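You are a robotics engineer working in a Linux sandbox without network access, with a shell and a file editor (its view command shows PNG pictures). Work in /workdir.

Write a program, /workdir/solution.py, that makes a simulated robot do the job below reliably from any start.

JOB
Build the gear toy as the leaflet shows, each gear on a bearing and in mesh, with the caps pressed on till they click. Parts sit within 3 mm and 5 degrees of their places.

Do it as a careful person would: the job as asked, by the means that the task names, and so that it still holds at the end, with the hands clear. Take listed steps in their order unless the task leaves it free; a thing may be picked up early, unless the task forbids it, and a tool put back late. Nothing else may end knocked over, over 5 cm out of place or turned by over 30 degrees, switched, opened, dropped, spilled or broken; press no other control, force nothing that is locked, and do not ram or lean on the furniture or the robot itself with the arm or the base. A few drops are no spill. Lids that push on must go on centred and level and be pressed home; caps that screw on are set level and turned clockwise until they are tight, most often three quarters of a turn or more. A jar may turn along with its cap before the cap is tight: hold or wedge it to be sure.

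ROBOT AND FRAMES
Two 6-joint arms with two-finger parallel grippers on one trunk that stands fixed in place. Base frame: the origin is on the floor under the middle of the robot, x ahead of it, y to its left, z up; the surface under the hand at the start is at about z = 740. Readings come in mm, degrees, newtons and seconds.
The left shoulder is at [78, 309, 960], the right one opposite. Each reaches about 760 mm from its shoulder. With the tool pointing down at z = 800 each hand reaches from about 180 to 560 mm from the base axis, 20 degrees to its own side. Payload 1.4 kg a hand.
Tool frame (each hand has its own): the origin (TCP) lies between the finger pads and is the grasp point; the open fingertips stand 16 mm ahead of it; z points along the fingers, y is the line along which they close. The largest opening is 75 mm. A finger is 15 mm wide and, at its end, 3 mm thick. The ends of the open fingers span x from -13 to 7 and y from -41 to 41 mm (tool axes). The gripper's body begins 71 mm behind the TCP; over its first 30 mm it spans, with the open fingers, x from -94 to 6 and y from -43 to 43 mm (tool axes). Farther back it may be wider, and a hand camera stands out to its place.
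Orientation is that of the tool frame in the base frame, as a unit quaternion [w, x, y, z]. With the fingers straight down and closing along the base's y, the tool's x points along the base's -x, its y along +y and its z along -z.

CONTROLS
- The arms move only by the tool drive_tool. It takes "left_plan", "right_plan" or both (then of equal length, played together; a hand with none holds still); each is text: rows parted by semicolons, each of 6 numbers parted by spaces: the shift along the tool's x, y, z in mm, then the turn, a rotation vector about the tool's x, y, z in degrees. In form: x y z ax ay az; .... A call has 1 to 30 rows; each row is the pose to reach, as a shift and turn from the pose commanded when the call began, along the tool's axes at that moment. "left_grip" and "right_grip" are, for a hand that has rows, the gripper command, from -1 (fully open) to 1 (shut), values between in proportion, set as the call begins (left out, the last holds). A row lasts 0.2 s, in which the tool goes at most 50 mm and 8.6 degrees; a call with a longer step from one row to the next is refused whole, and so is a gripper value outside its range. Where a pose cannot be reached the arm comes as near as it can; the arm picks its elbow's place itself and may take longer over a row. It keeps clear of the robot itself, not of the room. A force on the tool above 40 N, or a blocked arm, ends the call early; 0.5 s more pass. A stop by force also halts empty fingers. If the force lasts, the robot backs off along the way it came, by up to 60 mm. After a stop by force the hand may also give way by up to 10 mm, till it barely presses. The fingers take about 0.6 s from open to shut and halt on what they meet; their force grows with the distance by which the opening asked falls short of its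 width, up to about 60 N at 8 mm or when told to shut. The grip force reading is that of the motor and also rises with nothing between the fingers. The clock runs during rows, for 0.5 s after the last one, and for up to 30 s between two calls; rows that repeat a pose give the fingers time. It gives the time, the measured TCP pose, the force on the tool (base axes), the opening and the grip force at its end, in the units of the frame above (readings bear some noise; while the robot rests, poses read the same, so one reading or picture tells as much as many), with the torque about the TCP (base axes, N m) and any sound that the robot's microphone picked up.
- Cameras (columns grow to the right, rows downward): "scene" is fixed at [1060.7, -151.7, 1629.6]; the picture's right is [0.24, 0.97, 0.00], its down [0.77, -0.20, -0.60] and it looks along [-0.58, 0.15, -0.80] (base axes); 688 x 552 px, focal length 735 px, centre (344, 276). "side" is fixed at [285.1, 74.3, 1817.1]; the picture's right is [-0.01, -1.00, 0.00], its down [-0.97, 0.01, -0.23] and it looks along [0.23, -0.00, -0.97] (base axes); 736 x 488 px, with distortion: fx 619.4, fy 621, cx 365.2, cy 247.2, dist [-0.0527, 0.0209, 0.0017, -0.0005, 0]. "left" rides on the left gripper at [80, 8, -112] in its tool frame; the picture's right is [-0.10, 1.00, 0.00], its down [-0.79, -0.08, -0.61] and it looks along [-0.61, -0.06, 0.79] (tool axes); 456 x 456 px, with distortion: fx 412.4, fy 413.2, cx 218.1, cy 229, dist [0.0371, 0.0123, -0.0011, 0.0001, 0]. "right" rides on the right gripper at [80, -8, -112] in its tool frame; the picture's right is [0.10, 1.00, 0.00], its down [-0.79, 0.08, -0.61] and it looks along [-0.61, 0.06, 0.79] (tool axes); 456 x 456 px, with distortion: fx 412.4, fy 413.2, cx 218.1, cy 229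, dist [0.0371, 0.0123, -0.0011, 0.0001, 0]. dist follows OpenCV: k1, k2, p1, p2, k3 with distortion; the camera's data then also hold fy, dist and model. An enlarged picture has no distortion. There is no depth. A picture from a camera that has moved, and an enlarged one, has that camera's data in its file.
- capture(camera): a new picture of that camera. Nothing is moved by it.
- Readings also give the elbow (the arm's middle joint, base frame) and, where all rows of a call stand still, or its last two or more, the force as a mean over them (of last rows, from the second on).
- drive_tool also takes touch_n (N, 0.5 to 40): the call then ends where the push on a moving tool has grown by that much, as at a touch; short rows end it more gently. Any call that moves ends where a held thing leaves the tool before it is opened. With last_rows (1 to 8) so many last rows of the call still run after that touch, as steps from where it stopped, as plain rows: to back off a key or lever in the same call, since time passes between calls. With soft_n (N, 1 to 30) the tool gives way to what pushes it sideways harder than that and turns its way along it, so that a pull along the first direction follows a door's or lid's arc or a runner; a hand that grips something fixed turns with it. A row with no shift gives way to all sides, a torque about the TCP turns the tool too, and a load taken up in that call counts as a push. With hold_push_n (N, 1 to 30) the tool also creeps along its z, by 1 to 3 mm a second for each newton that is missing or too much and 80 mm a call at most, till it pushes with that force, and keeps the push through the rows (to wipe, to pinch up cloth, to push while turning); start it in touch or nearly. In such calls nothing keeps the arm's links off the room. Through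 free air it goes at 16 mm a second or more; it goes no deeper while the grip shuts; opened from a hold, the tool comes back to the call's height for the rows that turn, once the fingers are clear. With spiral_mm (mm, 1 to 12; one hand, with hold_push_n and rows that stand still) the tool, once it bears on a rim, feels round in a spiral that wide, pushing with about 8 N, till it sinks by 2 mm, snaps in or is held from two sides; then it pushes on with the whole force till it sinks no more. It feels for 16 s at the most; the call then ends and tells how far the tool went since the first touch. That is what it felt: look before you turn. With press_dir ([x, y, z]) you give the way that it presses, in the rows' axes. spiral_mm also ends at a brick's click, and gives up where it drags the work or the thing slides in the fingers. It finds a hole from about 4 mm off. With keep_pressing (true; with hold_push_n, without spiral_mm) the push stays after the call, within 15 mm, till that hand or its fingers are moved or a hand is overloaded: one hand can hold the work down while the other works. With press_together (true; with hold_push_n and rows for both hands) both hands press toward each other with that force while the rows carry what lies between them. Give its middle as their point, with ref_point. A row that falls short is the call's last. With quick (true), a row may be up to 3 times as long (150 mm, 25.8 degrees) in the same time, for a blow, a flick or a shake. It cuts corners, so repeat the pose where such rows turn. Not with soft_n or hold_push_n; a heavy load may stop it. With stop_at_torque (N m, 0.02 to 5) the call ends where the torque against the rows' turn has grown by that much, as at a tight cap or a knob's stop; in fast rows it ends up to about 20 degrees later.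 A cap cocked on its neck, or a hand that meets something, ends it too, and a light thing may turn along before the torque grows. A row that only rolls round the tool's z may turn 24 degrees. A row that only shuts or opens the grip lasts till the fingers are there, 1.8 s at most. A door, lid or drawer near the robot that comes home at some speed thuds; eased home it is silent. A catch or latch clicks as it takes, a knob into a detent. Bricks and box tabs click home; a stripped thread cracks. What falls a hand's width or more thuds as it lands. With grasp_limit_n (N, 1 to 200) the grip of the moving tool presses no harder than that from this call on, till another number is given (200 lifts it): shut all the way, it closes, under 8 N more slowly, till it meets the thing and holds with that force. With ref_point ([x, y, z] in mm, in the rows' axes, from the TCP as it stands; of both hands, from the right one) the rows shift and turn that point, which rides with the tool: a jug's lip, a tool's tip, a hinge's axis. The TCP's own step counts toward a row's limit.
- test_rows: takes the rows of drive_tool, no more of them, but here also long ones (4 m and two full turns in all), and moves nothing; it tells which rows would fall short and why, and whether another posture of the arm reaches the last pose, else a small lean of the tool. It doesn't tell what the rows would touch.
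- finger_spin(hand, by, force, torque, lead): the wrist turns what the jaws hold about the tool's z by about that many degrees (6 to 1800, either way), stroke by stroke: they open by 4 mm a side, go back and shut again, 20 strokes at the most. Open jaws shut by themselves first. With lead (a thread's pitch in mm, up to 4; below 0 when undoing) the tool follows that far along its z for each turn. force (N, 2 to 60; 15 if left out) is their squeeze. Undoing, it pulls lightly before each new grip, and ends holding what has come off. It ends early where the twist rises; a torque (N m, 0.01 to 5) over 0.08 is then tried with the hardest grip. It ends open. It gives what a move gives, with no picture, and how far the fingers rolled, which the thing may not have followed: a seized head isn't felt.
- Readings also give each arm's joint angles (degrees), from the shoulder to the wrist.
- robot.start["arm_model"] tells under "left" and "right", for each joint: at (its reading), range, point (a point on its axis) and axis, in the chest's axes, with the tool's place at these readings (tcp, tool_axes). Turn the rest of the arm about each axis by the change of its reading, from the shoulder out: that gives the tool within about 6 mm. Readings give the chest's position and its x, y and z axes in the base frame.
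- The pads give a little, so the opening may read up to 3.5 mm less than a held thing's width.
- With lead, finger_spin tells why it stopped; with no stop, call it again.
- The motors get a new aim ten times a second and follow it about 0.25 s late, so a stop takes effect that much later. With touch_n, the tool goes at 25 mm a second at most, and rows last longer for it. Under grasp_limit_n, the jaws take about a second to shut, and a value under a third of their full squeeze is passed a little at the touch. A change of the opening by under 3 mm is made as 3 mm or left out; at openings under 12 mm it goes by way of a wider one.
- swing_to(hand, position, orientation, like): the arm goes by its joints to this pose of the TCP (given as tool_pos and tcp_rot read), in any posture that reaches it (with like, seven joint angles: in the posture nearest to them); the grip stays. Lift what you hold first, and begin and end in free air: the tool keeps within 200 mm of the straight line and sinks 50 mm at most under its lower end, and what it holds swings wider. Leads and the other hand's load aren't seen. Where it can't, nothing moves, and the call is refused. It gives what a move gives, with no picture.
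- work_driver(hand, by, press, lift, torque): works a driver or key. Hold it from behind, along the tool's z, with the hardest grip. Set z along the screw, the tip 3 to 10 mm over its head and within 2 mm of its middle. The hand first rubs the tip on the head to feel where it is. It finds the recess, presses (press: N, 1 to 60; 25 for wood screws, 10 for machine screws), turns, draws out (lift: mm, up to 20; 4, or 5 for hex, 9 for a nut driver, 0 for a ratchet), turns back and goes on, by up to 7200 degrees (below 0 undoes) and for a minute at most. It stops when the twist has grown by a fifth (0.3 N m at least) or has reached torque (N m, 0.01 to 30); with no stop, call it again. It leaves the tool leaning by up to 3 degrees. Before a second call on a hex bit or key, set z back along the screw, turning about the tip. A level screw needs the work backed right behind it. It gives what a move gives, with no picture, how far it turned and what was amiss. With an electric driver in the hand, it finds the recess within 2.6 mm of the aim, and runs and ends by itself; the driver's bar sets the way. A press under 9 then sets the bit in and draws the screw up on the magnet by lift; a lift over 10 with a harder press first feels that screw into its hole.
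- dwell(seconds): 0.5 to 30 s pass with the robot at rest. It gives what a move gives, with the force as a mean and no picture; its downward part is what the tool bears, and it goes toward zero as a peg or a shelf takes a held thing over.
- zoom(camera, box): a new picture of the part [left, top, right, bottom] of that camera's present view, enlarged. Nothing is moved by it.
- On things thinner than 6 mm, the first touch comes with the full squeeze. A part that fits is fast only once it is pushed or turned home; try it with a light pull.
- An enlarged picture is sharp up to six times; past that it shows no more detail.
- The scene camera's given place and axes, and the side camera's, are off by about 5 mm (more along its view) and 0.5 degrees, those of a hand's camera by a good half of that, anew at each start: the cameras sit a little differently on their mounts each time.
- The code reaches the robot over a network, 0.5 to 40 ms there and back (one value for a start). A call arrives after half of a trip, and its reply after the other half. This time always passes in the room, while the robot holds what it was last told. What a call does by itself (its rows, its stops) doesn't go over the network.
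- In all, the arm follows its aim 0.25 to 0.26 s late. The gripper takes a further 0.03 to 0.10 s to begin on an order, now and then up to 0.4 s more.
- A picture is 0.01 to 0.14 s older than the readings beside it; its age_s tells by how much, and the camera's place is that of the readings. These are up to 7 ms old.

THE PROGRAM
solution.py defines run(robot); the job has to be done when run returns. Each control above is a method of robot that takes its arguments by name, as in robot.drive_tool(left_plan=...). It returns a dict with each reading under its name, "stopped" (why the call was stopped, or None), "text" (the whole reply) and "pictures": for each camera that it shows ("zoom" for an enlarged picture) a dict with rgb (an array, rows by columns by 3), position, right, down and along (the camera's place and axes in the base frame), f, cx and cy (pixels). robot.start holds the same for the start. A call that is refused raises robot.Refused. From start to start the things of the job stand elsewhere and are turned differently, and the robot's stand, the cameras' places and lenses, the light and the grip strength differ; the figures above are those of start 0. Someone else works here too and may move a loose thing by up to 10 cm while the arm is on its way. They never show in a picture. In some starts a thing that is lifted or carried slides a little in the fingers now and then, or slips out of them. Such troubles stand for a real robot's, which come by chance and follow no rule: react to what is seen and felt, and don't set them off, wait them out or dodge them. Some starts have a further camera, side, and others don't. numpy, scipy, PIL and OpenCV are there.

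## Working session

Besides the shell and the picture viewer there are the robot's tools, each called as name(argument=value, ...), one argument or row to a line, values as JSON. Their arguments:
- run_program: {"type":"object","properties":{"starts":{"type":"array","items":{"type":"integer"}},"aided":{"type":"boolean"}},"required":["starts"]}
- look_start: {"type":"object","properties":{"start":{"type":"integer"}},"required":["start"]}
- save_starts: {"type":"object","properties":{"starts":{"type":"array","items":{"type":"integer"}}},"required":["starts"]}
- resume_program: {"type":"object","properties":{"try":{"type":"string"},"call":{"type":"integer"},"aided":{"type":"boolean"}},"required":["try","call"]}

Start 0 reads:
t: 0.0
left_tool_pos: [279.6, 432.4, 993.9]
left_tcp_rot: [-0.002, -0.003, 1.0, 0.004]
left_force: [0.0, -0.2, 0.0]
left_torque: [0.0, 0.02, -0.01]
left_grip_width: 75.1
left_finger_force: 0.1
left_joint angles: [-26.4, 5.0, 0.0, 96.2, 78.7, 90.6, -26.1]
left_elbow: [97.9, 318.8, 1223.0]
right_tool_pos: [333.6, -210.6, 971.0]
right_tcp_rot: [0.0, -0.003, 1.0, 0.003]
right_force: [-0.5, -0.2, 0.7]
right_torque: [0.03, -0.01, -0.03]
right_grip_width: 75.1
right_finger_force: 0.1
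right_joint angles: [15.6, 12.5, 0.0, 92.7, 74.7, 89.6, 15.3]
right_elbow: [134.0, -278.8, 1218.0]
chest position: [0.0, 0.0, 960.0]
chest axes: [[1.0, 0.0, 0.0], [0.0, 1.0, 0.0], [0.0, 0.0, 1.0]]
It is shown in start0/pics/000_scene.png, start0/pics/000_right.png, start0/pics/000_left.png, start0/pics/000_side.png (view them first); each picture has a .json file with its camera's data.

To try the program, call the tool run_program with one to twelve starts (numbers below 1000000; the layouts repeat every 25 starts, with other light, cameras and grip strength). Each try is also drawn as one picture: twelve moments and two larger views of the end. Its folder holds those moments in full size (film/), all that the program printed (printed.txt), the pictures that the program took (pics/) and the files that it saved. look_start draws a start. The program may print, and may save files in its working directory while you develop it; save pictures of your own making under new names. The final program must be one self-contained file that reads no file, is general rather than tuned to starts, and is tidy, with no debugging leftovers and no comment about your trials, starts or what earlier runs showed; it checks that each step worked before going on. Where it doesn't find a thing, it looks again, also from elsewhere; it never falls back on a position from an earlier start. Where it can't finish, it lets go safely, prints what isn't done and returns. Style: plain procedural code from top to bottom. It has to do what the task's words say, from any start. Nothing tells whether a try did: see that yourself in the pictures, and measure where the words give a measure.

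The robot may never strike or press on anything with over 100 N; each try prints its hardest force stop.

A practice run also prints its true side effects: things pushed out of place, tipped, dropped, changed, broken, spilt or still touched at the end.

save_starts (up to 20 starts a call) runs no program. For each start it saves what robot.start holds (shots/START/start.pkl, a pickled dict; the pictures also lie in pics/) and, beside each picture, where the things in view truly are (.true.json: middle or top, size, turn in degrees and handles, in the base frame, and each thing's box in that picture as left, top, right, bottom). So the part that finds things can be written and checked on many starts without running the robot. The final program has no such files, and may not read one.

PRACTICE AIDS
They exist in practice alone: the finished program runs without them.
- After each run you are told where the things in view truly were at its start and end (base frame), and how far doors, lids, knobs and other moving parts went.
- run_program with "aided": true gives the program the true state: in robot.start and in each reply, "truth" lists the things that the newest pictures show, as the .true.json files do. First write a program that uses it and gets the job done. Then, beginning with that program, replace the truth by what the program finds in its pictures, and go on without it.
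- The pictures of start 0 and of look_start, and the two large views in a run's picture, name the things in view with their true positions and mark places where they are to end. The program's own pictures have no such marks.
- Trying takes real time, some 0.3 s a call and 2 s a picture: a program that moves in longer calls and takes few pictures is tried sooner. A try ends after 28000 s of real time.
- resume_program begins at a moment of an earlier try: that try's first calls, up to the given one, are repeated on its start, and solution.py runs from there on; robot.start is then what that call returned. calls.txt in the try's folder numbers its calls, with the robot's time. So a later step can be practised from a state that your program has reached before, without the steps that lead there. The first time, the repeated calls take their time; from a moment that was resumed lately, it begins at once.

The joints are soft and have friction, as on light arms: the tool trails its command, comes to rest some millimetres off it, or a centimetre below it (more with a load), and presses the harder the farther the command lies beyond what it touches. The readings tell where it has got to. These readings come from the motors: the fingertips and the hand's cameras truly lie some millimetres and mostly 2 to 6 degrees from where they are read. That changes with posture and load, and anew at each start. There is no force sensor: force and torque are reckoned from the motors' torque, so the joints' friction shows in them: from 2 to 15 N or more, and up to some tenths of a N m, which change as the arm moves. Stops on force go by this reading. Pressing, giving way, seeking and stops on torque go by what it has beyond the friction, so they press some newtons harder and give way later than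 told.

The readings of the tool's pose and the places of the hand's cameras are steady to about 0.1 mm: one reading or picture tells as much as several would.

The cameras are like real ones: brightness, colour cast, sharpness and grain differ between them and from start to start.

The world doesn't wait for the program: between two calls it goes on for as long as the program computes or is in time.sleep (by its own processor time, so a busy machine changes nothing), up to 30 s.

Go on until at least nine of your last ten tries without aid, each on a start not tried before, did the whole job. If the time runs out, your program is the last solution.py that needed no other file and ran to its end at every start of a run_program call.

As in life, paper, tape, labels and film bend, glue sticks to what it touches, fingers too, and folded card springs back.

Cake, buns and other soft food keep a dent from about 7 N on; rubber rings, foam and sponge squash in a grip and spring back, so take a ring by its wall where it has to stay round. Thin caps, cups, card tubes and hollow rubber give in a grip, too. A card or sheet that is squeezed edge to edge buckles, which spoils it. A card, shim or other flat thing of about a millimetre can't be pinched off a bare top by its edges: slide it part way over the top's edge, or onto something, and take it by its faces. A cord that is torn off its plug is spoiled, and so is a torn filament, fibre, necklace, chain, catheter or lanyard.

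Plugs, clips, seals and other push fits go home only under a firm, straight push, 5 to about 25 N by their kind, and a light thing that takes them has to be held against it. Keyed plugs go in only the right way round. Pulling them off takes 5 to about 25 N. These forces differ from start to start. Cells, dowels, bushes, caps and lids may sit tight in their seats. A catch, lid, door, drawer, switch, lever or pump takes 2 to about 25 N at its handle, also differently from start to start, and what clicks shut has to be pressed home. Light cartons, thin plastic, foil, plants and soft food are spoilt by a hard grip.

```bash
cd /workdir; ls -laR . | head -50; cat start0/pics/*.json; nproc; free -g; python3 -V
```

```text
.:
total 16
drwxr-xr-x  4 agent agent 4096 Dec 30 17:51 .
drwxr-xr-x 22 root  root  4096 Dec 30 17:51 ..
drwxr-xr-x  2 agent agent 4096 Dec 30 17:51 pics
drwxr-xr-x  3 agent agent 4096 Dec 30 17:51 start0

./pics:
total 8
drwxr-xr-x 2 agent agent 4096 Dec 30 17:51 .
drwxr-xr-x 4 agent agent 4096 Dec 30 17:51 ..

./start0:
total 12
drwxr-xr-x 3 agent agent 4096 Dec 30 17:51 .
drwxr-xr-x 4 agent agent 4096 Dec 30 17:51 ..
drwxr-xr-x 2 agent agent 4096 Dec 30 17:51 pics

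./start0/pics:
total 1492
drwxr-xr-x 2 agent agent   4096 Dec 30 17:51 .
drwxr-xr-x 3 agent agent   4096 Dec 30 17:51 ..
-rw-r--r-- 1 agent agent    272 Jan  1  1970 000_left.json
-rw-r--r-- 1 agent agent 298719 Jan  1  1970 000_left.png
-rw-r--r-- 1 agent agent    275 Jan  1  1970 000_right.json
-rw-r--r-- 1 agent agent 231643 Jan  1  1970 000_right.png
-rw-r--r-- 1 agent agent    197 Jan  1  1970 000_scene.json
-rw-r--r-- 1 agent agent 507128 Jan  1  1970 000_scene.png
-rw-r--r-- 1 agent agent    271 Jan  1  1970 000_side.json
-rw-r--r-- 1 agent agent 460579 Jan  1  1970 000_side.png
{"position": [199.8, 440.1, 1105.3], "right": [0.0945, 0.9955, 0.0082], "down": [0.7899, -0.0799, 0.608], "along": [0.606, -0.051, -0.7939], "f": 412.4, "cx": 218.1, "cy": 229.0, "fy": 413.2, "dist": [0.0371, 0.0123, -0.0011, 0.0001, 0], "model": "radial", "age_s": 0.037}{"position": [252.7, -220.1, 1082.8], "right": [-0.1021, 0.9947, 0.0062], "down": [0.7869, 0.0769, 0.6124], "along": [0.6087, 0.0674, -0.7906], "f": 412.4, "cx": 218.1, "cy": 229.0, "fy": 413.2, "dist": [0.0371, 0.0123, -0.0011, 0.0001, 0], "model": "radial", "age_s": 0.047}{"position": [1060.7, -151.7, 1629.6], "right": [0.2448, 0.9696, 0.0], "down": [0.7736, -0.1954, -0.6028], "along": [-0.5844, 0.1476, -0.7979], "f": 735.0, "cx": 344.0, "cy": 276.0, "age_s": 0.104}{"position": [285.1, 74.3, 1817.1], "right": [-0.0093, -1.0, 0.0], "down": [-0.9722, 0.009, -0.2341], "along": [0.2341, -0.0022, -0.9722], "f": 619.4, "cx": 365.2, "cy": 247.2, "fy": 621.0, "dist": [-0.0527, 0.0209, 0.0017, -0.0005, 0], "model": "radial", "age_s": 0.075}2
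               total        used        free      shared  buff/cache   available
Mem:               3           0           3           0           0           3
Swap:              0           0           0
Python 3.13.15
```

View /workdir/start0/pics/000_scene.png

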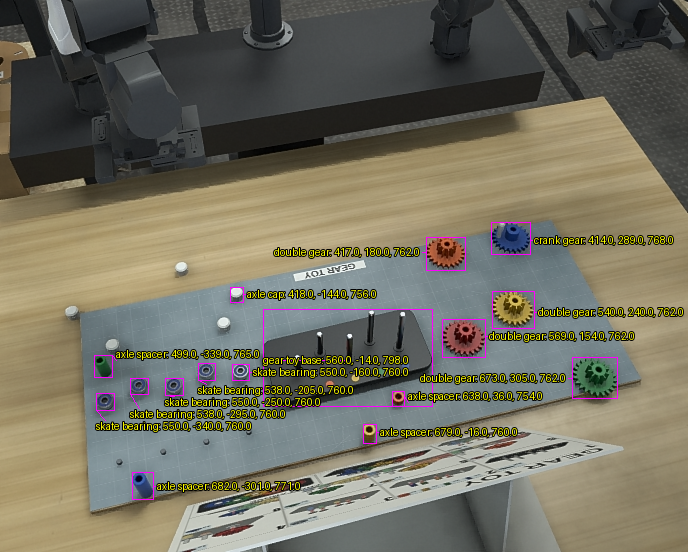

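View /workdir/start0/pics/000_right.png

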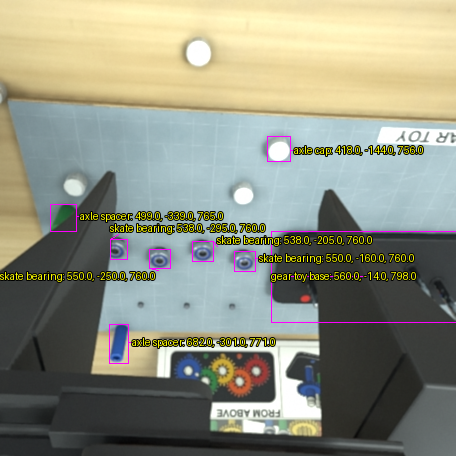

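View /workdir/start0/pics/000_left.png

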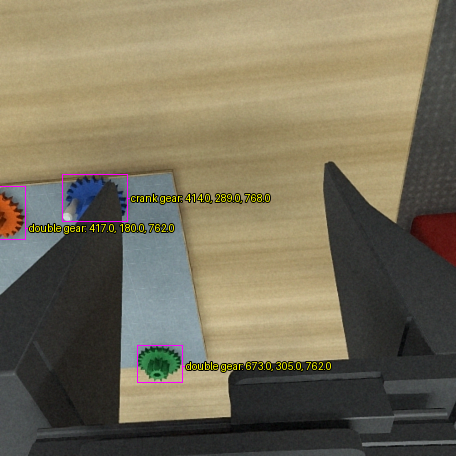

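View /workdir/start0/pics/000_side.png

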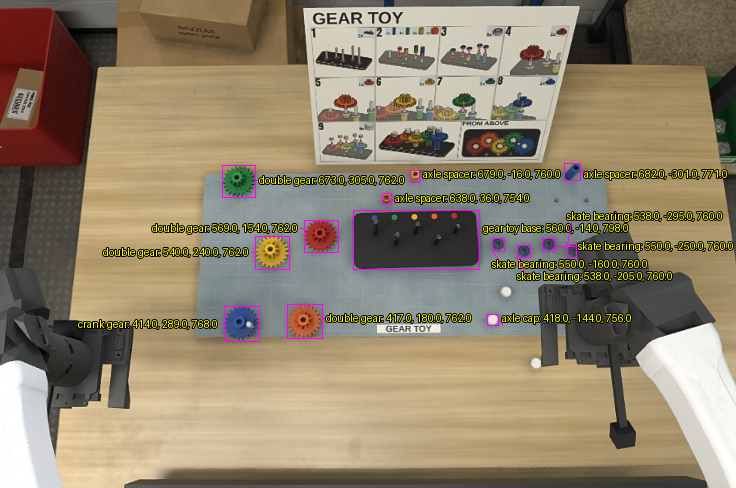

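save_starts(
  starts=[0,1,2,3,4,5,6,7,8,9,10,11,12],
)

```text
shots/0: start.pkl, pics/000_scene.true.json, pics/000_right.true.json, pics/000_left.true.json, pics/000_side.true.json
shots/1: start.pkl, pics/000_scene.true.json, pics/000_right.true.json, pics/000_left.true.json, pics/000_side.true.json
shots/2: start.pkl, pics/000_scene.true.json, pics/000_right.true.json, pics/000_left.true.json, pics/000_side.true.json
shots/3: start.pkl, pics/000_scene.true.json, pics/000_right.true.json, pics/000_left.true.json, pics/000_side.true.json
shots/4: start.pkl, pics/000_scene.true.json, pics/000_right.true.json, pics/000_left.true.json, pics/000_side.true.json
shots/5: start.pkl, pics/000_scene.true.json, pics/000_right.true.json, pics/000_left.true.json, pics/000_side.true.json
shots/6: start.pkl, pics/000_scene.true.json, pics/000_right.true.json, pics/000_left.true.json, pics/000_side.true.json
shots/7: start.pkl, pics/000_scene.true.json, pics/000_right.true.json, pics/000_left.true.json, pics/000_side.true.json
shots/8: start.pkl, pics/000_scene.true.json, pics/000_right.true.json, pics/000_left.true.json, pics/000_side.true.json
shots/9: start.pkl, pics/000_scene.true.json, pics/000_right.true.json, pics/000_left.true.json, pics/000_side.true.json
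shots/10: start.pkl, pics/000_scene.true.json, pics/000_right.true.json, pics/000_left.true.json, pics/000_side.true.json
shots/11: start.pkl, pics/000_scene.true.json, pics/000_right.true.json, pics/000_left.true.json, pics/000_side.true.json
shots/12: start.pkl, pics/000_scene.true.json, pics/000_right.true.json, pics/000_left.true.json, pics/000_side.true.json
```

```bash
cd /workdir; cat > solution.py <<'EOF'
import numpy as np
from PIL import Image
def run(robot):
    s=robot.start
    print({k:v for k,v in s.items() if k not in ('pictures',)})
    for i,b in enumerate([[300,0,440,90],[430,0,580,90],[300,70,440,170],[430,70,580,170],[345,195,490,280],[480,220,590,300],[210,150,350,290],[210,290,340,350]]):
        r=robot.zoom(camera='side',box=b)
        p=r['pictures']['zoom']
        print({k:(v if k!='rgb' else v.shape) for k,v in p.items()}, r['text'])
    r=robot.zoom(camera='scene',box=[260,290,440,420])
    print({k:v for k,v in r.items() if k not in ('pictures',)})
    print([m for m in dir(robot) if not m.startswith('_')])
EOF
```

```text
(no output)
```

run_program(
  starts=[0],
  aided=true,
)

```text
start 0: the program ran to its end; ended at 0 s after 9 calls; force stops 0; side effects: none; picture: runs/002_start0/film.png
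truly, at the start (base frame, mm): gear toy base middle [560.0, -14.0, 798.0], turned 91.0 degrees; skate bearing middle [550.0, -160.0, 760.0], turned -90.0 degrees; double gear middle [569.0, 154.0, 762.0], turned 170.0 degrees; axle spacer middle [638.0, 36.0, 754.0], turned -97.0 degrees; skate bearing middle [538.0, -205.0, 760.0], turned -90.0 degrees; double gear middle [417.0, 180.0, 762.0], turned -9.0 degrees; axle spacer middle [679.0, -16.0, 760.0], turned -139.0 degrees; skate bearing middle [550.0, -250.0, 760.0], turned -90.0 degrees; double gear middle [540.0, 240.0, 762.0], turned -16.0 degrees; axle spacer middle [499.0, -339.0, 765.0], turned -53.0 degrees; skate bearing middle [538.0, -295.0, 760.0], turned -90.0 degrees; double gear middle [673.0, 305.0, 762.0], turned -134.0 degrees; axle spacer middle [682.0, -301.0, 771.0], turned 97.0 degrees; skate bearing middle [550.0, -340.0, 760.0], turned -90.0 degrees; crank gear middle [414.0, 289.0, 768.0], turned -106.0 degrees; axle cap middle [418.0, -144.0, 756.0], turned 6.0 degrees
truly, at the end (base frame, mm): gear toy base middle [560.0, -14.0, 798.0], turned 91.0 degrees; skate bearing middle [550.0, -160.0, 760.0], turned -90.0 degrees; double gear middle [569.0, 154.0, 762.0], turned 170.0 degrees; axle spacer middle [638.0, 36.0, 754.0], turned -97.0 degrees; skate bearing middle [538.0, -205.0, 760.0], turned -90.0 degrees; double gear middle [417.0, 180.0, 762.0], turned -9.0 degrees; axle spacer middle [679.0, -16.0, 760.0], turned -139.0 degrees; skate bearing middle [550.0, -250.0, 760.0], turned -90.0 degrees; double gear middle [540.0, 240.0, 762.0], turned -16.0 degrees; axle spacer middle [499.0, -339.0, 765.0], turned -53.0 degrees; skate bearing middle [538.0, -295.0, 760.0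], turned -90.0 degrees; double gear middle [673.0, 305.0, 762.0], turned -134.0 degrees; axle spacer middle [682.0, -301.0, 771.0], turned 97.0 degrees; skate bearing middle [550.0, -340.0, 760.0], turned -90.0 degrees; crank gear middle [414.0, 289.0, 768.0], turned -106.0 degrees; axle cap middle [418.0, -144.0, 756.0], turned 6.0 degrees
0.088, 'rgb': (486, 736, 3)} 5.64 times; it has an f, cx and cy of its own
{'stopped': None, 'text': '3.82 times; it has an f, cx and cy of its own', '3.82 times; it has an f, cx and cy of its own': '', 'truth': [{'name': 'gear toy base', 'centre': [560.0, -14.0, 798.0], 'size': [216.0, 96.0, 98.0], 'yaw': 91.0, 'tilt': 0, 'foot_top_z': [749.0, 847.0]}, {'name': 'skate bearing', 'centre': [550.0, -160.0, 760.0], 'size': [22.0, 22.0, 7.0], 'yaw': -90.0, 'tilt': 0, 'foot_top_z': [757.0, 764.0]}, {'name': 'double gear', 'centre': [569.0, 154.0, 762.0], 'size': [59.0, 59.0, 26.0], 'yaw': 170.0, 'tilt': 0, 'foot_top_z': [749.0, 775.0]}, {'name': 'axle spacer', 'centre': [638.0, 36.0, 754.0], 'size': [16.0, 16.0, 11.0], 'yaw': -97.0, 'tilt': 0, 'foot_top_z': [749.0, 760.0]}, {'name': 'skate bearing', 'centre': [538.0, -205.0, 760.0], 'size': [22.0, 22.0, 7.0], 'yaw': -90.0, 'tilt': 0, 'foot_top_z': [757.0, 764.0]}, {'name': 'double gear', 'centre': [417.0, 180.0, 762.0], 'size': [59.0, 59.0, 26.0], 'yaw': -9.0, 'tilt': 0, 'foot_top_z': [749.0, 775.0]}, {'name': 'axle spacer', 'centre': [679.0, -16.0, 760.0], 'size': [16.0, 16.0, 22.0], 'yaw': -139.0, 'tilt': 0, 'foot_top_z': [749.0, 771.0]}, {'name': 'skate bearing', 'centre': [550.0, -250.0, 760.0], 'size': [22.0, 22.0, 7.0], 'yaw': -90.0, 'tilt': 0, 'foot_top_z': [757.0, 764.0]}, {'name': 'double gear', 'centre': [540.0, 240.0, 762.0], 'size': [59.0, 59.0, 26.0], 'yaw': -16.0, 'tilt': 0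, 'foot_top_z': [749.0, 775.0]}, {'name': 'axle spacer', 'centre': [499.0, -339.0, 765.0], 'size': [16.0, 16.0, 33.0], 'yaw': -53.0, 'tilt': 0, 'foot_top_z': [749.0, 782.0]}, {'name': 'skate bearing', 'centre': [538.0, -295.0, 760.0], 'size': [22.0, 22.0, 7.0], 'yaw': -90.0, 'tilt': 0, 'foot_top_z': [757.0, 764.0]}, {'name': 'double gear', 'centre': [673.0, 305.0, 762.0], 'size': [59.0, 59.0, 26.0], 'yaw': -134.0, 'tilt': 0, 'foot_top_z': [749.0, 775.0]}, {'name': 'axle spacer', 'centre': [682.0, -301.0, 771.0], 'size': [16.0, 16.0, 44.0], 'yaw': 97.0, 'tilt': 0, 'foot_top_z': [749.0, 793.0]}, {'name': 'skate bearing', 'centre': [550.0, -340.0, 760.0], 'size': [22.0, 22.0, 7.0], 'yaw': -90.0, 'tilt': 0, 'foot_top_z': [757.0, 764.0]}, {'name': 'crank gear', 'centre': [414.0, 289.0, 768.0], 'size': [59.0, 59.0, 38.0], 'yaw': -106.0, 'tilt': 0, 'foot_top_z': [749.0, 787.0]}, {'name': 'axle cap', 'centre': [418.0, -144.0, 756.0], 'size': [18.0, 18.0, 14.0], 'yaw': 6.0, 'tilt': 0, 'foot_top_z': [749.0, 763.0]}]}
['Refused', 'start']
```

```bash
cd /workdir; ls -R runs | head -60; cut -c1-1500 runs/002_start0/printed.txt | head -5; cat shots/0/pics/000_side.true.json; python3 -c "
import pickle
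s=pickle.load(open('shots/0/start.pkl','rb'))
for k,v in s.items():
    if k!='pictures': print(k,':',v)
"; pip list 2>/dev/null
```

```text
runs:
002_start0

runs/002_start0:
calls.txt
film
film.png
pics
printed.txt
solution.py

runs/002_start0/film:
00_0s.png
01_0s.png
02_0s.png
03_0s.png
04_0s.png
05_0s.png
06_0s.png
07_0s.png
08_0s.png
09_0s.png
10_0s.png
11_0s.png

runs/002_start0/pics:
000_left.json
000_left.png
000_right.json
000_right.png
000_scene.json
000_scene.png
000_side.json
000_side.png
001_zoom.json
001_zoom.png
002_zoom.json
002_zoom.png
003_zoom.json
003_zoom.png
004_zoom.json
004_zoom.png
005_zoom.json
005_zoom.png
006_zoom.json
006_zoom.png
007_zoom.json
007_zoom.png
008_zoom.json
008_zoom.png
009_zoom.json
009_zoom.png
{'stopped': None, 'text': 't: 0.0\nleft_tool_pos: [279.6, 432.4, 993.9]\nleft_tcp_rot: [-0.002, -0.003, 1.0, 0.004]\nleft_force: [0.0, -0.2, 0.0]\nleft_torque: [0.0, 0.02, -0.01]\nleft_grip_width: 75.1\nleft_finger_force: 0.1\nleft_joint angles: [-26.4, 5.0, 0.0, 96.2, 78.7, 90.6, -26.1]\nleft_elbow: [97.9, 318.8, 1223.0]\nright_tool_pos: [333.6, -210.6, 971.0]\nright_tcp_rot: [0.0, -0.003, 1.0, 0.003]\nright_force: [-0.5, -0.2, 0.7]\nright_torque: [0.03, -0.01, -0.03]\nright_grip_width: 75.1\nright_finger_force: 0.1\nright_joint angles: [15.6, 12.5, 0.0, 92.7, 74.7, 89.6, 15.3]\nright_elbow: [134.0, -278.8, 1218.0]\nchest position: [0.0, 0.0, 960.0]\nchest axes: [[1.0, 0.0, 0.0], [0.0, 1.0, 0.0], [0.0, 0.0, 1.0]]', 't': 0.0, 'left_tool_pos': [279.6, 432.4, 993.9], 'left_tcp_rot': [-0.002, -0.003, 1.0, 0.004], 'left_force': [0.0, -0.2, 0.0], 'left_torque': [0.0, 0.02, -0.01], 'left_grip_width': 75.1, 'left_finger_force': 0.1, 'left_joint angles': [-26.4, 5.0, 0.0, 96.2, 78.7, 90.6, -26.1], 'left_elbow': [97.9, 318.8, 1223.0], 'right_tool_pos':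 [333.6, -210.6, 971.0], 'right_tcp_rot': [0.0, -0.003, 1.0, 0.003], 'right_force': [-0.5, -0.2, 0.7], 'right_torque': [0.03, -0.01, -0.03], 'right_grip_width': 75.1, 'right_finger_force': 0.1, 'right_joint angles': [15.6, 12.5, 0.0, 92.7, 74.7, 89.6, 15.3], 'right_elbow': [134.0, -278.8, 1218.0], 'chest position': [0.0, 0.0, 960.0], 'chest axes': [[1.0, 0.0, 0.0], [0.0, 1.0, 0.0], [0.0, 0.0, 1.0]], 'truth': [{'name': 'gear toy base', 'c
{'position': array([ 285.1,   74.3, 1817.1]), 'right': array([-0.0093, -1.    ,  0.    ]), 'down': array([-0.9722,  0.009 , -0.2341]), 'along': array([ 0.2341, -0.0022, -0.9722]), 'f': 3223.7, 'cx': 342.3, 'cy': 1301.7, 'age_s': 0.068, 'rgb': (486, 736, 3)} 5.20 times; it has an f, cx and cy of its own
{'position': array([ 285.1,   74.3, 1817.1]), 'right': array([-0.0093, -1.    ,  0.    ]), 'down': array([-0.9722,  0.009 , -0.2341]), 'along': array([ 0.2341, -0.0022, -0.9722]), 'f': 2977.9, 'cx': -313.2, 'cy': 1218.5, 'age_s': 0.098, 'rgb': (486, 736, 3)} 4.81 times; it has an f, cx and cy of its own
{'position': array([ 285.1,   74.3, 1817.1]), 'right': array([-0.0093, -1.    ,  0.    ]), 'down': array([-0.9722,  0.009 , -0.2341]), 'along': array([ 0.2341, -0.0022, -0.9722]), 'f': 2988.6, 'cx': 344.4, 'cy': 858.5, 'age_s': 0.061, 'rgb': (486, 736, 3)} 4.82 times; it has an f, cx and cy of its own
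{'position': array([ 285.1,   74.3, 1817.1]), 'right': array([-0.0093, -1.    ,  0.    ]), 'down': array([-0.9722,  0.009 , -0.2341]), 'along': array([ 0.2341, -0.0022, -0.9722]), 'f': 2959.3, 'cx': -306.5, 'cy': 855.2, 'age_s': 0.091, 'rgb': (486, 736, 3)} 4.78 times; it has an f, cx and cy of its own
{"time_s": 0.0, "things": [{"name": "gear toy base", "centre": [560.0, -14.0, 798.0], "size": [216.0, 96.0, 98.0], "yaw": 91.0, "tilt": 0, "foot_top_z": [749.0, 847.0], "box": [353, 210, 479, 269]}, {"name": "skate bearing", "centre": [550.0, -160.0, 760.0], "size": [22.0, 22.0, 7.0], "yaw": -90.0, "tilt": 0, "foot_top_z": [757.0, 764.0], "box": [492, 238, 504, 251]}, {"name": "double gear", "centre": [569.0, 154.0, 762.0], "size": [59.0, 59.0, 26.0], "yaw": 170.0, "tilt": 0, "foot_top_z": [749.0, 775.0], "box": [304, 220, 338, 252]}, {"name": "axle spacer", "centre": [638.0, 36.0, 754.0], "size": [16.0, 16.0, 11.0], "yaw": -97.0, "tilt": 0, "foot_top_z": [749.0, 760.0], "box": [382, 193, 391, 204]}, {"name": "skate bearing", "centre": [538.0, -205.0, 760.0], "size": [22.0, 22.0, 7.0], "yaw": -90.0, "tilt": 0, "foot_top_z": [757.0, 764.0], "box": [517, 245, 530, 257]}, {"name": "double gear", "centre": [417.0, 180.0, 762.0], "size": [59.0, 59.0, 26.0], "yaw": -9.0, "tilt": 0, "foot_top_z": [749.0, 775.0], "box": [287, 304, 322, 338]}, {"name": "axle spacer", "centre": [679.0, -16.0, 760.0], "size": [16.0, 16.0, 22.0], "yaw": -139.0, "tilt": 0, "foot_top_z": [749.0, 771.0], "box": [410, 170, 419, 182]}, {"name": "skate bearing", "centre": [550.0, -250.0, 760.0], "size": [22.0, 22.0, 7.0], "yaw": -90.0, "tilt": 0, "foot_top_z": [757.0, 764.0], "box": [542, 238, 555, 251]}, {"name": "double gear", "centre": [540.0, 240.0, 762.0], "size": [59.0, 59.0, 26.0], "yaw": -16.0, "tilt":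 0, "foot_top_z": [749.0, 775.0], "box": [255, 236, 289, 269]}, {"name": "axle spacer", "centre": [499.0, -339.0, 765.0], "size": [16.0, 16.0, 33.0], "yaw": -53.0, "tilt": 0, "foot_top_z": [749.0, 782.0]}, {"name": "skate bearing", "centre": [538.0, -295.0, 760.0], "size": [22.0, 22.0, 7.0], "yaw": -90.0, "tilt": 0, "foot_top_z": [757.0, 764.0], "box": [567, 244, 576, 257]}, {"name": "double gear", "centre": [673.0, 305.0, 762.0], "size": [59.0, 59.0, 26.0], "yaw": -134.0, "tilt": 0, "foot_top_z": [749.0, 775.0], "box": [222, 165, 255, 197]}, {"name": "axle spacer", "centre": [682.0, -301.0, 771.0], "size": [16.0, 16.0, 44.0], "yaw": 97.0, "tilt": 0, "foot_top_z": [749.0, 793.0], "box": [564, 163, 580, 180]}, {"name": "skate bearing", "centre": [550.0, -340.0, 760.0], "size": [22.0, 22.0, 7.0], "yaw": -90.0, "tilt": 0, "foot_top_z": [757.0, 764.0]}, {"name": "crank gear", "centre": [414.0, 289.0, 768.0], "size": [59.0, 59.0, 38.0], "yaw": -106.0, "tilt": 0, "foot_top_z": [749.0, 787.0], "box": [224, 306, 259, 341]}, {"name": "axle cap", "centre": [418.0, -144.0, 756.0], "size": [18.0, 18.0, 14.0], "yaw": 6.0, "tilt": 0, "foot_top_z": [749.0, 763.0], "box": [487, 314, 498, 325]}]}stopped : None
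text : t: 0.0
left_tool_pos: [279.6, 432.4, 993.9]
left_tcp_rot: [-0.002, -0.003, 1.0, 0.004]
left_force: [0.0, -0.2, 0.0]
left_torque: [0.0, 0.02, -0.01]
left_grip_width: 75.1
left_finger_force: 0.1
left_joint angles: [-26.4, 5.0, 0.0, 96.2, 78.7, 90.6, -26.1]
left_elbow: [97.9, 318.8, 1223.0]
right_tool_pos: [333.6, -210.6, 971.0]
right_tcp_rot: [0.0, -0.003, 1.0, 0.003]
right_force: [-0.5, -0.2, 0.7]
right_torque: [0.03, -0.01, -0.03]
right_grip_width: 75.1
right_finger_force: 0.1
right_joint angles: [15.6, 12.5, 0.0, 92.7, 74.7, 89.6, 15.3]
right_elbow: [134.0, -278.8, 1218.0]
chest position: [0.0, 0.0, 960.0]
chest axes: [[1.0, 0.0, 0.0], [0.0, 1.0, 0.0], [0.0, 0.0, 1.0]]
t : 0.0
left_tool_pos : [279.6, 432.4, 993.9]
left_tcp_rot : [-0.002, -0.003, 1.0, 0.004]
left_force : [0.0, -0.2, 0.0]
left_torque : [0.0, 0.02, -0.01]
left_grip_width : 75.1
left_finger_force : 0.1
left_joint angles : [-26.4, 5.0, 0.0, 96.2, 78.7, 90.6, -26.1]
left_elbow : [97.9, 318.8, 1223.0]
right_tool_pos : [333.6, -210.6, 971.0]
right_tcp_rot : [0.0, -0.003, 1.0, 0.003]
right_force : [-0.5, -0.2, 0.7]
right_torque : [0.03, -0.01, -0.03]
right_grip_width : 75.1
right_finger_force : 0.1
right_joint angles : [15.6, 12.5, 0.0, 92.7, 74.7, 89.6, 15.3]
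right_elbow : [134.0, -278.8, 1218.0]
chest position : [0.0, 0.0, 960.0]
chest axes : [[1.0, 0.0, 0.0], [0.0, 1.0, 0.0], [0.0, 0.0, 1.0]]
arm_model : {'left': {'at': [-26.36, 4.99, 0.0, 96.25, 78.75, 90.57, -26.11], 'range': [[-148.0, 173.0], [-88.0, 118.0], [0.0, 0.0], [2.0, 175.0], [-88.0, 88.0], [2.0, 178.0], [-118.0, 118.0]], 'point': [[60.0, 300.0, -40.9], [77.9, 308.9, 0.0], [77.9, 308.9, 0.0], [98.5, 319.1, 263.0], [324.3, 430.9, 274.1], [359.7, 448.5, 200.1], [324.2, 431.3, 164.8]], 'axis': [[0.0, 0.0, -1.0], [-0.444, 0.896, 0.0], [0.0, 0.0, 0.0], [-0.444, 0.896, 0.0], [-0.444, 0.896, 0.0], [0.896, 0.444, 0.0003], [0.0041, -0.009, 1.0]], 'slides': [False, False, False, False, False, False, False], 'tcp': [279.6, 432.3, 34.0], 'tool_axes': [[-1.0, -0.0044, 0.0041], [-0.0044, 1.0, 0.0091], [-0.0041, 0.009, -1.0]]}, 'right': {'at': [15.59, 12.55, 0.0, 92.66, 74.71, 89.64, 15.26], 'range': [[-148.0, 173.0], [-88.0, 118.0], [0.0, 0.0], [2.0, 175.0], [-88.0, 88.0], [2.0, 178.0], [-118.0, 118.0]], 'point': [[60.0, -300.0, -40.9], [79.3, -294.6, 0.0], [79.3, -294.6, 0.0], [134.5, -279.2, 257.7], [377.4, -211.4, 251.3], [415.5, -200.8, 177.4], [377.5, -211.2, 142.0]], 'axis': [[0.0, 0.0, 1.0], [-0.2688, 0.9632, 0.0], [0.0, 0.0, 0.0], [-0.2688, 0.9632, 0.0], [-0.2688, 0.9632, 0.0], [-0.9632, -0.2688, -0.0015], [-0.0002, 0.0064, -1.0]], 'slides': [False, False, False, False, False, False, False], 'tcp': [333.5, -210.6, 11.0], 'tool_axes': [[-1.0, -0.0058, 0.0002], [-0.0058, 1.0, 0.0064], [-0.0002, 0.0064, -1.0]]}}
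```

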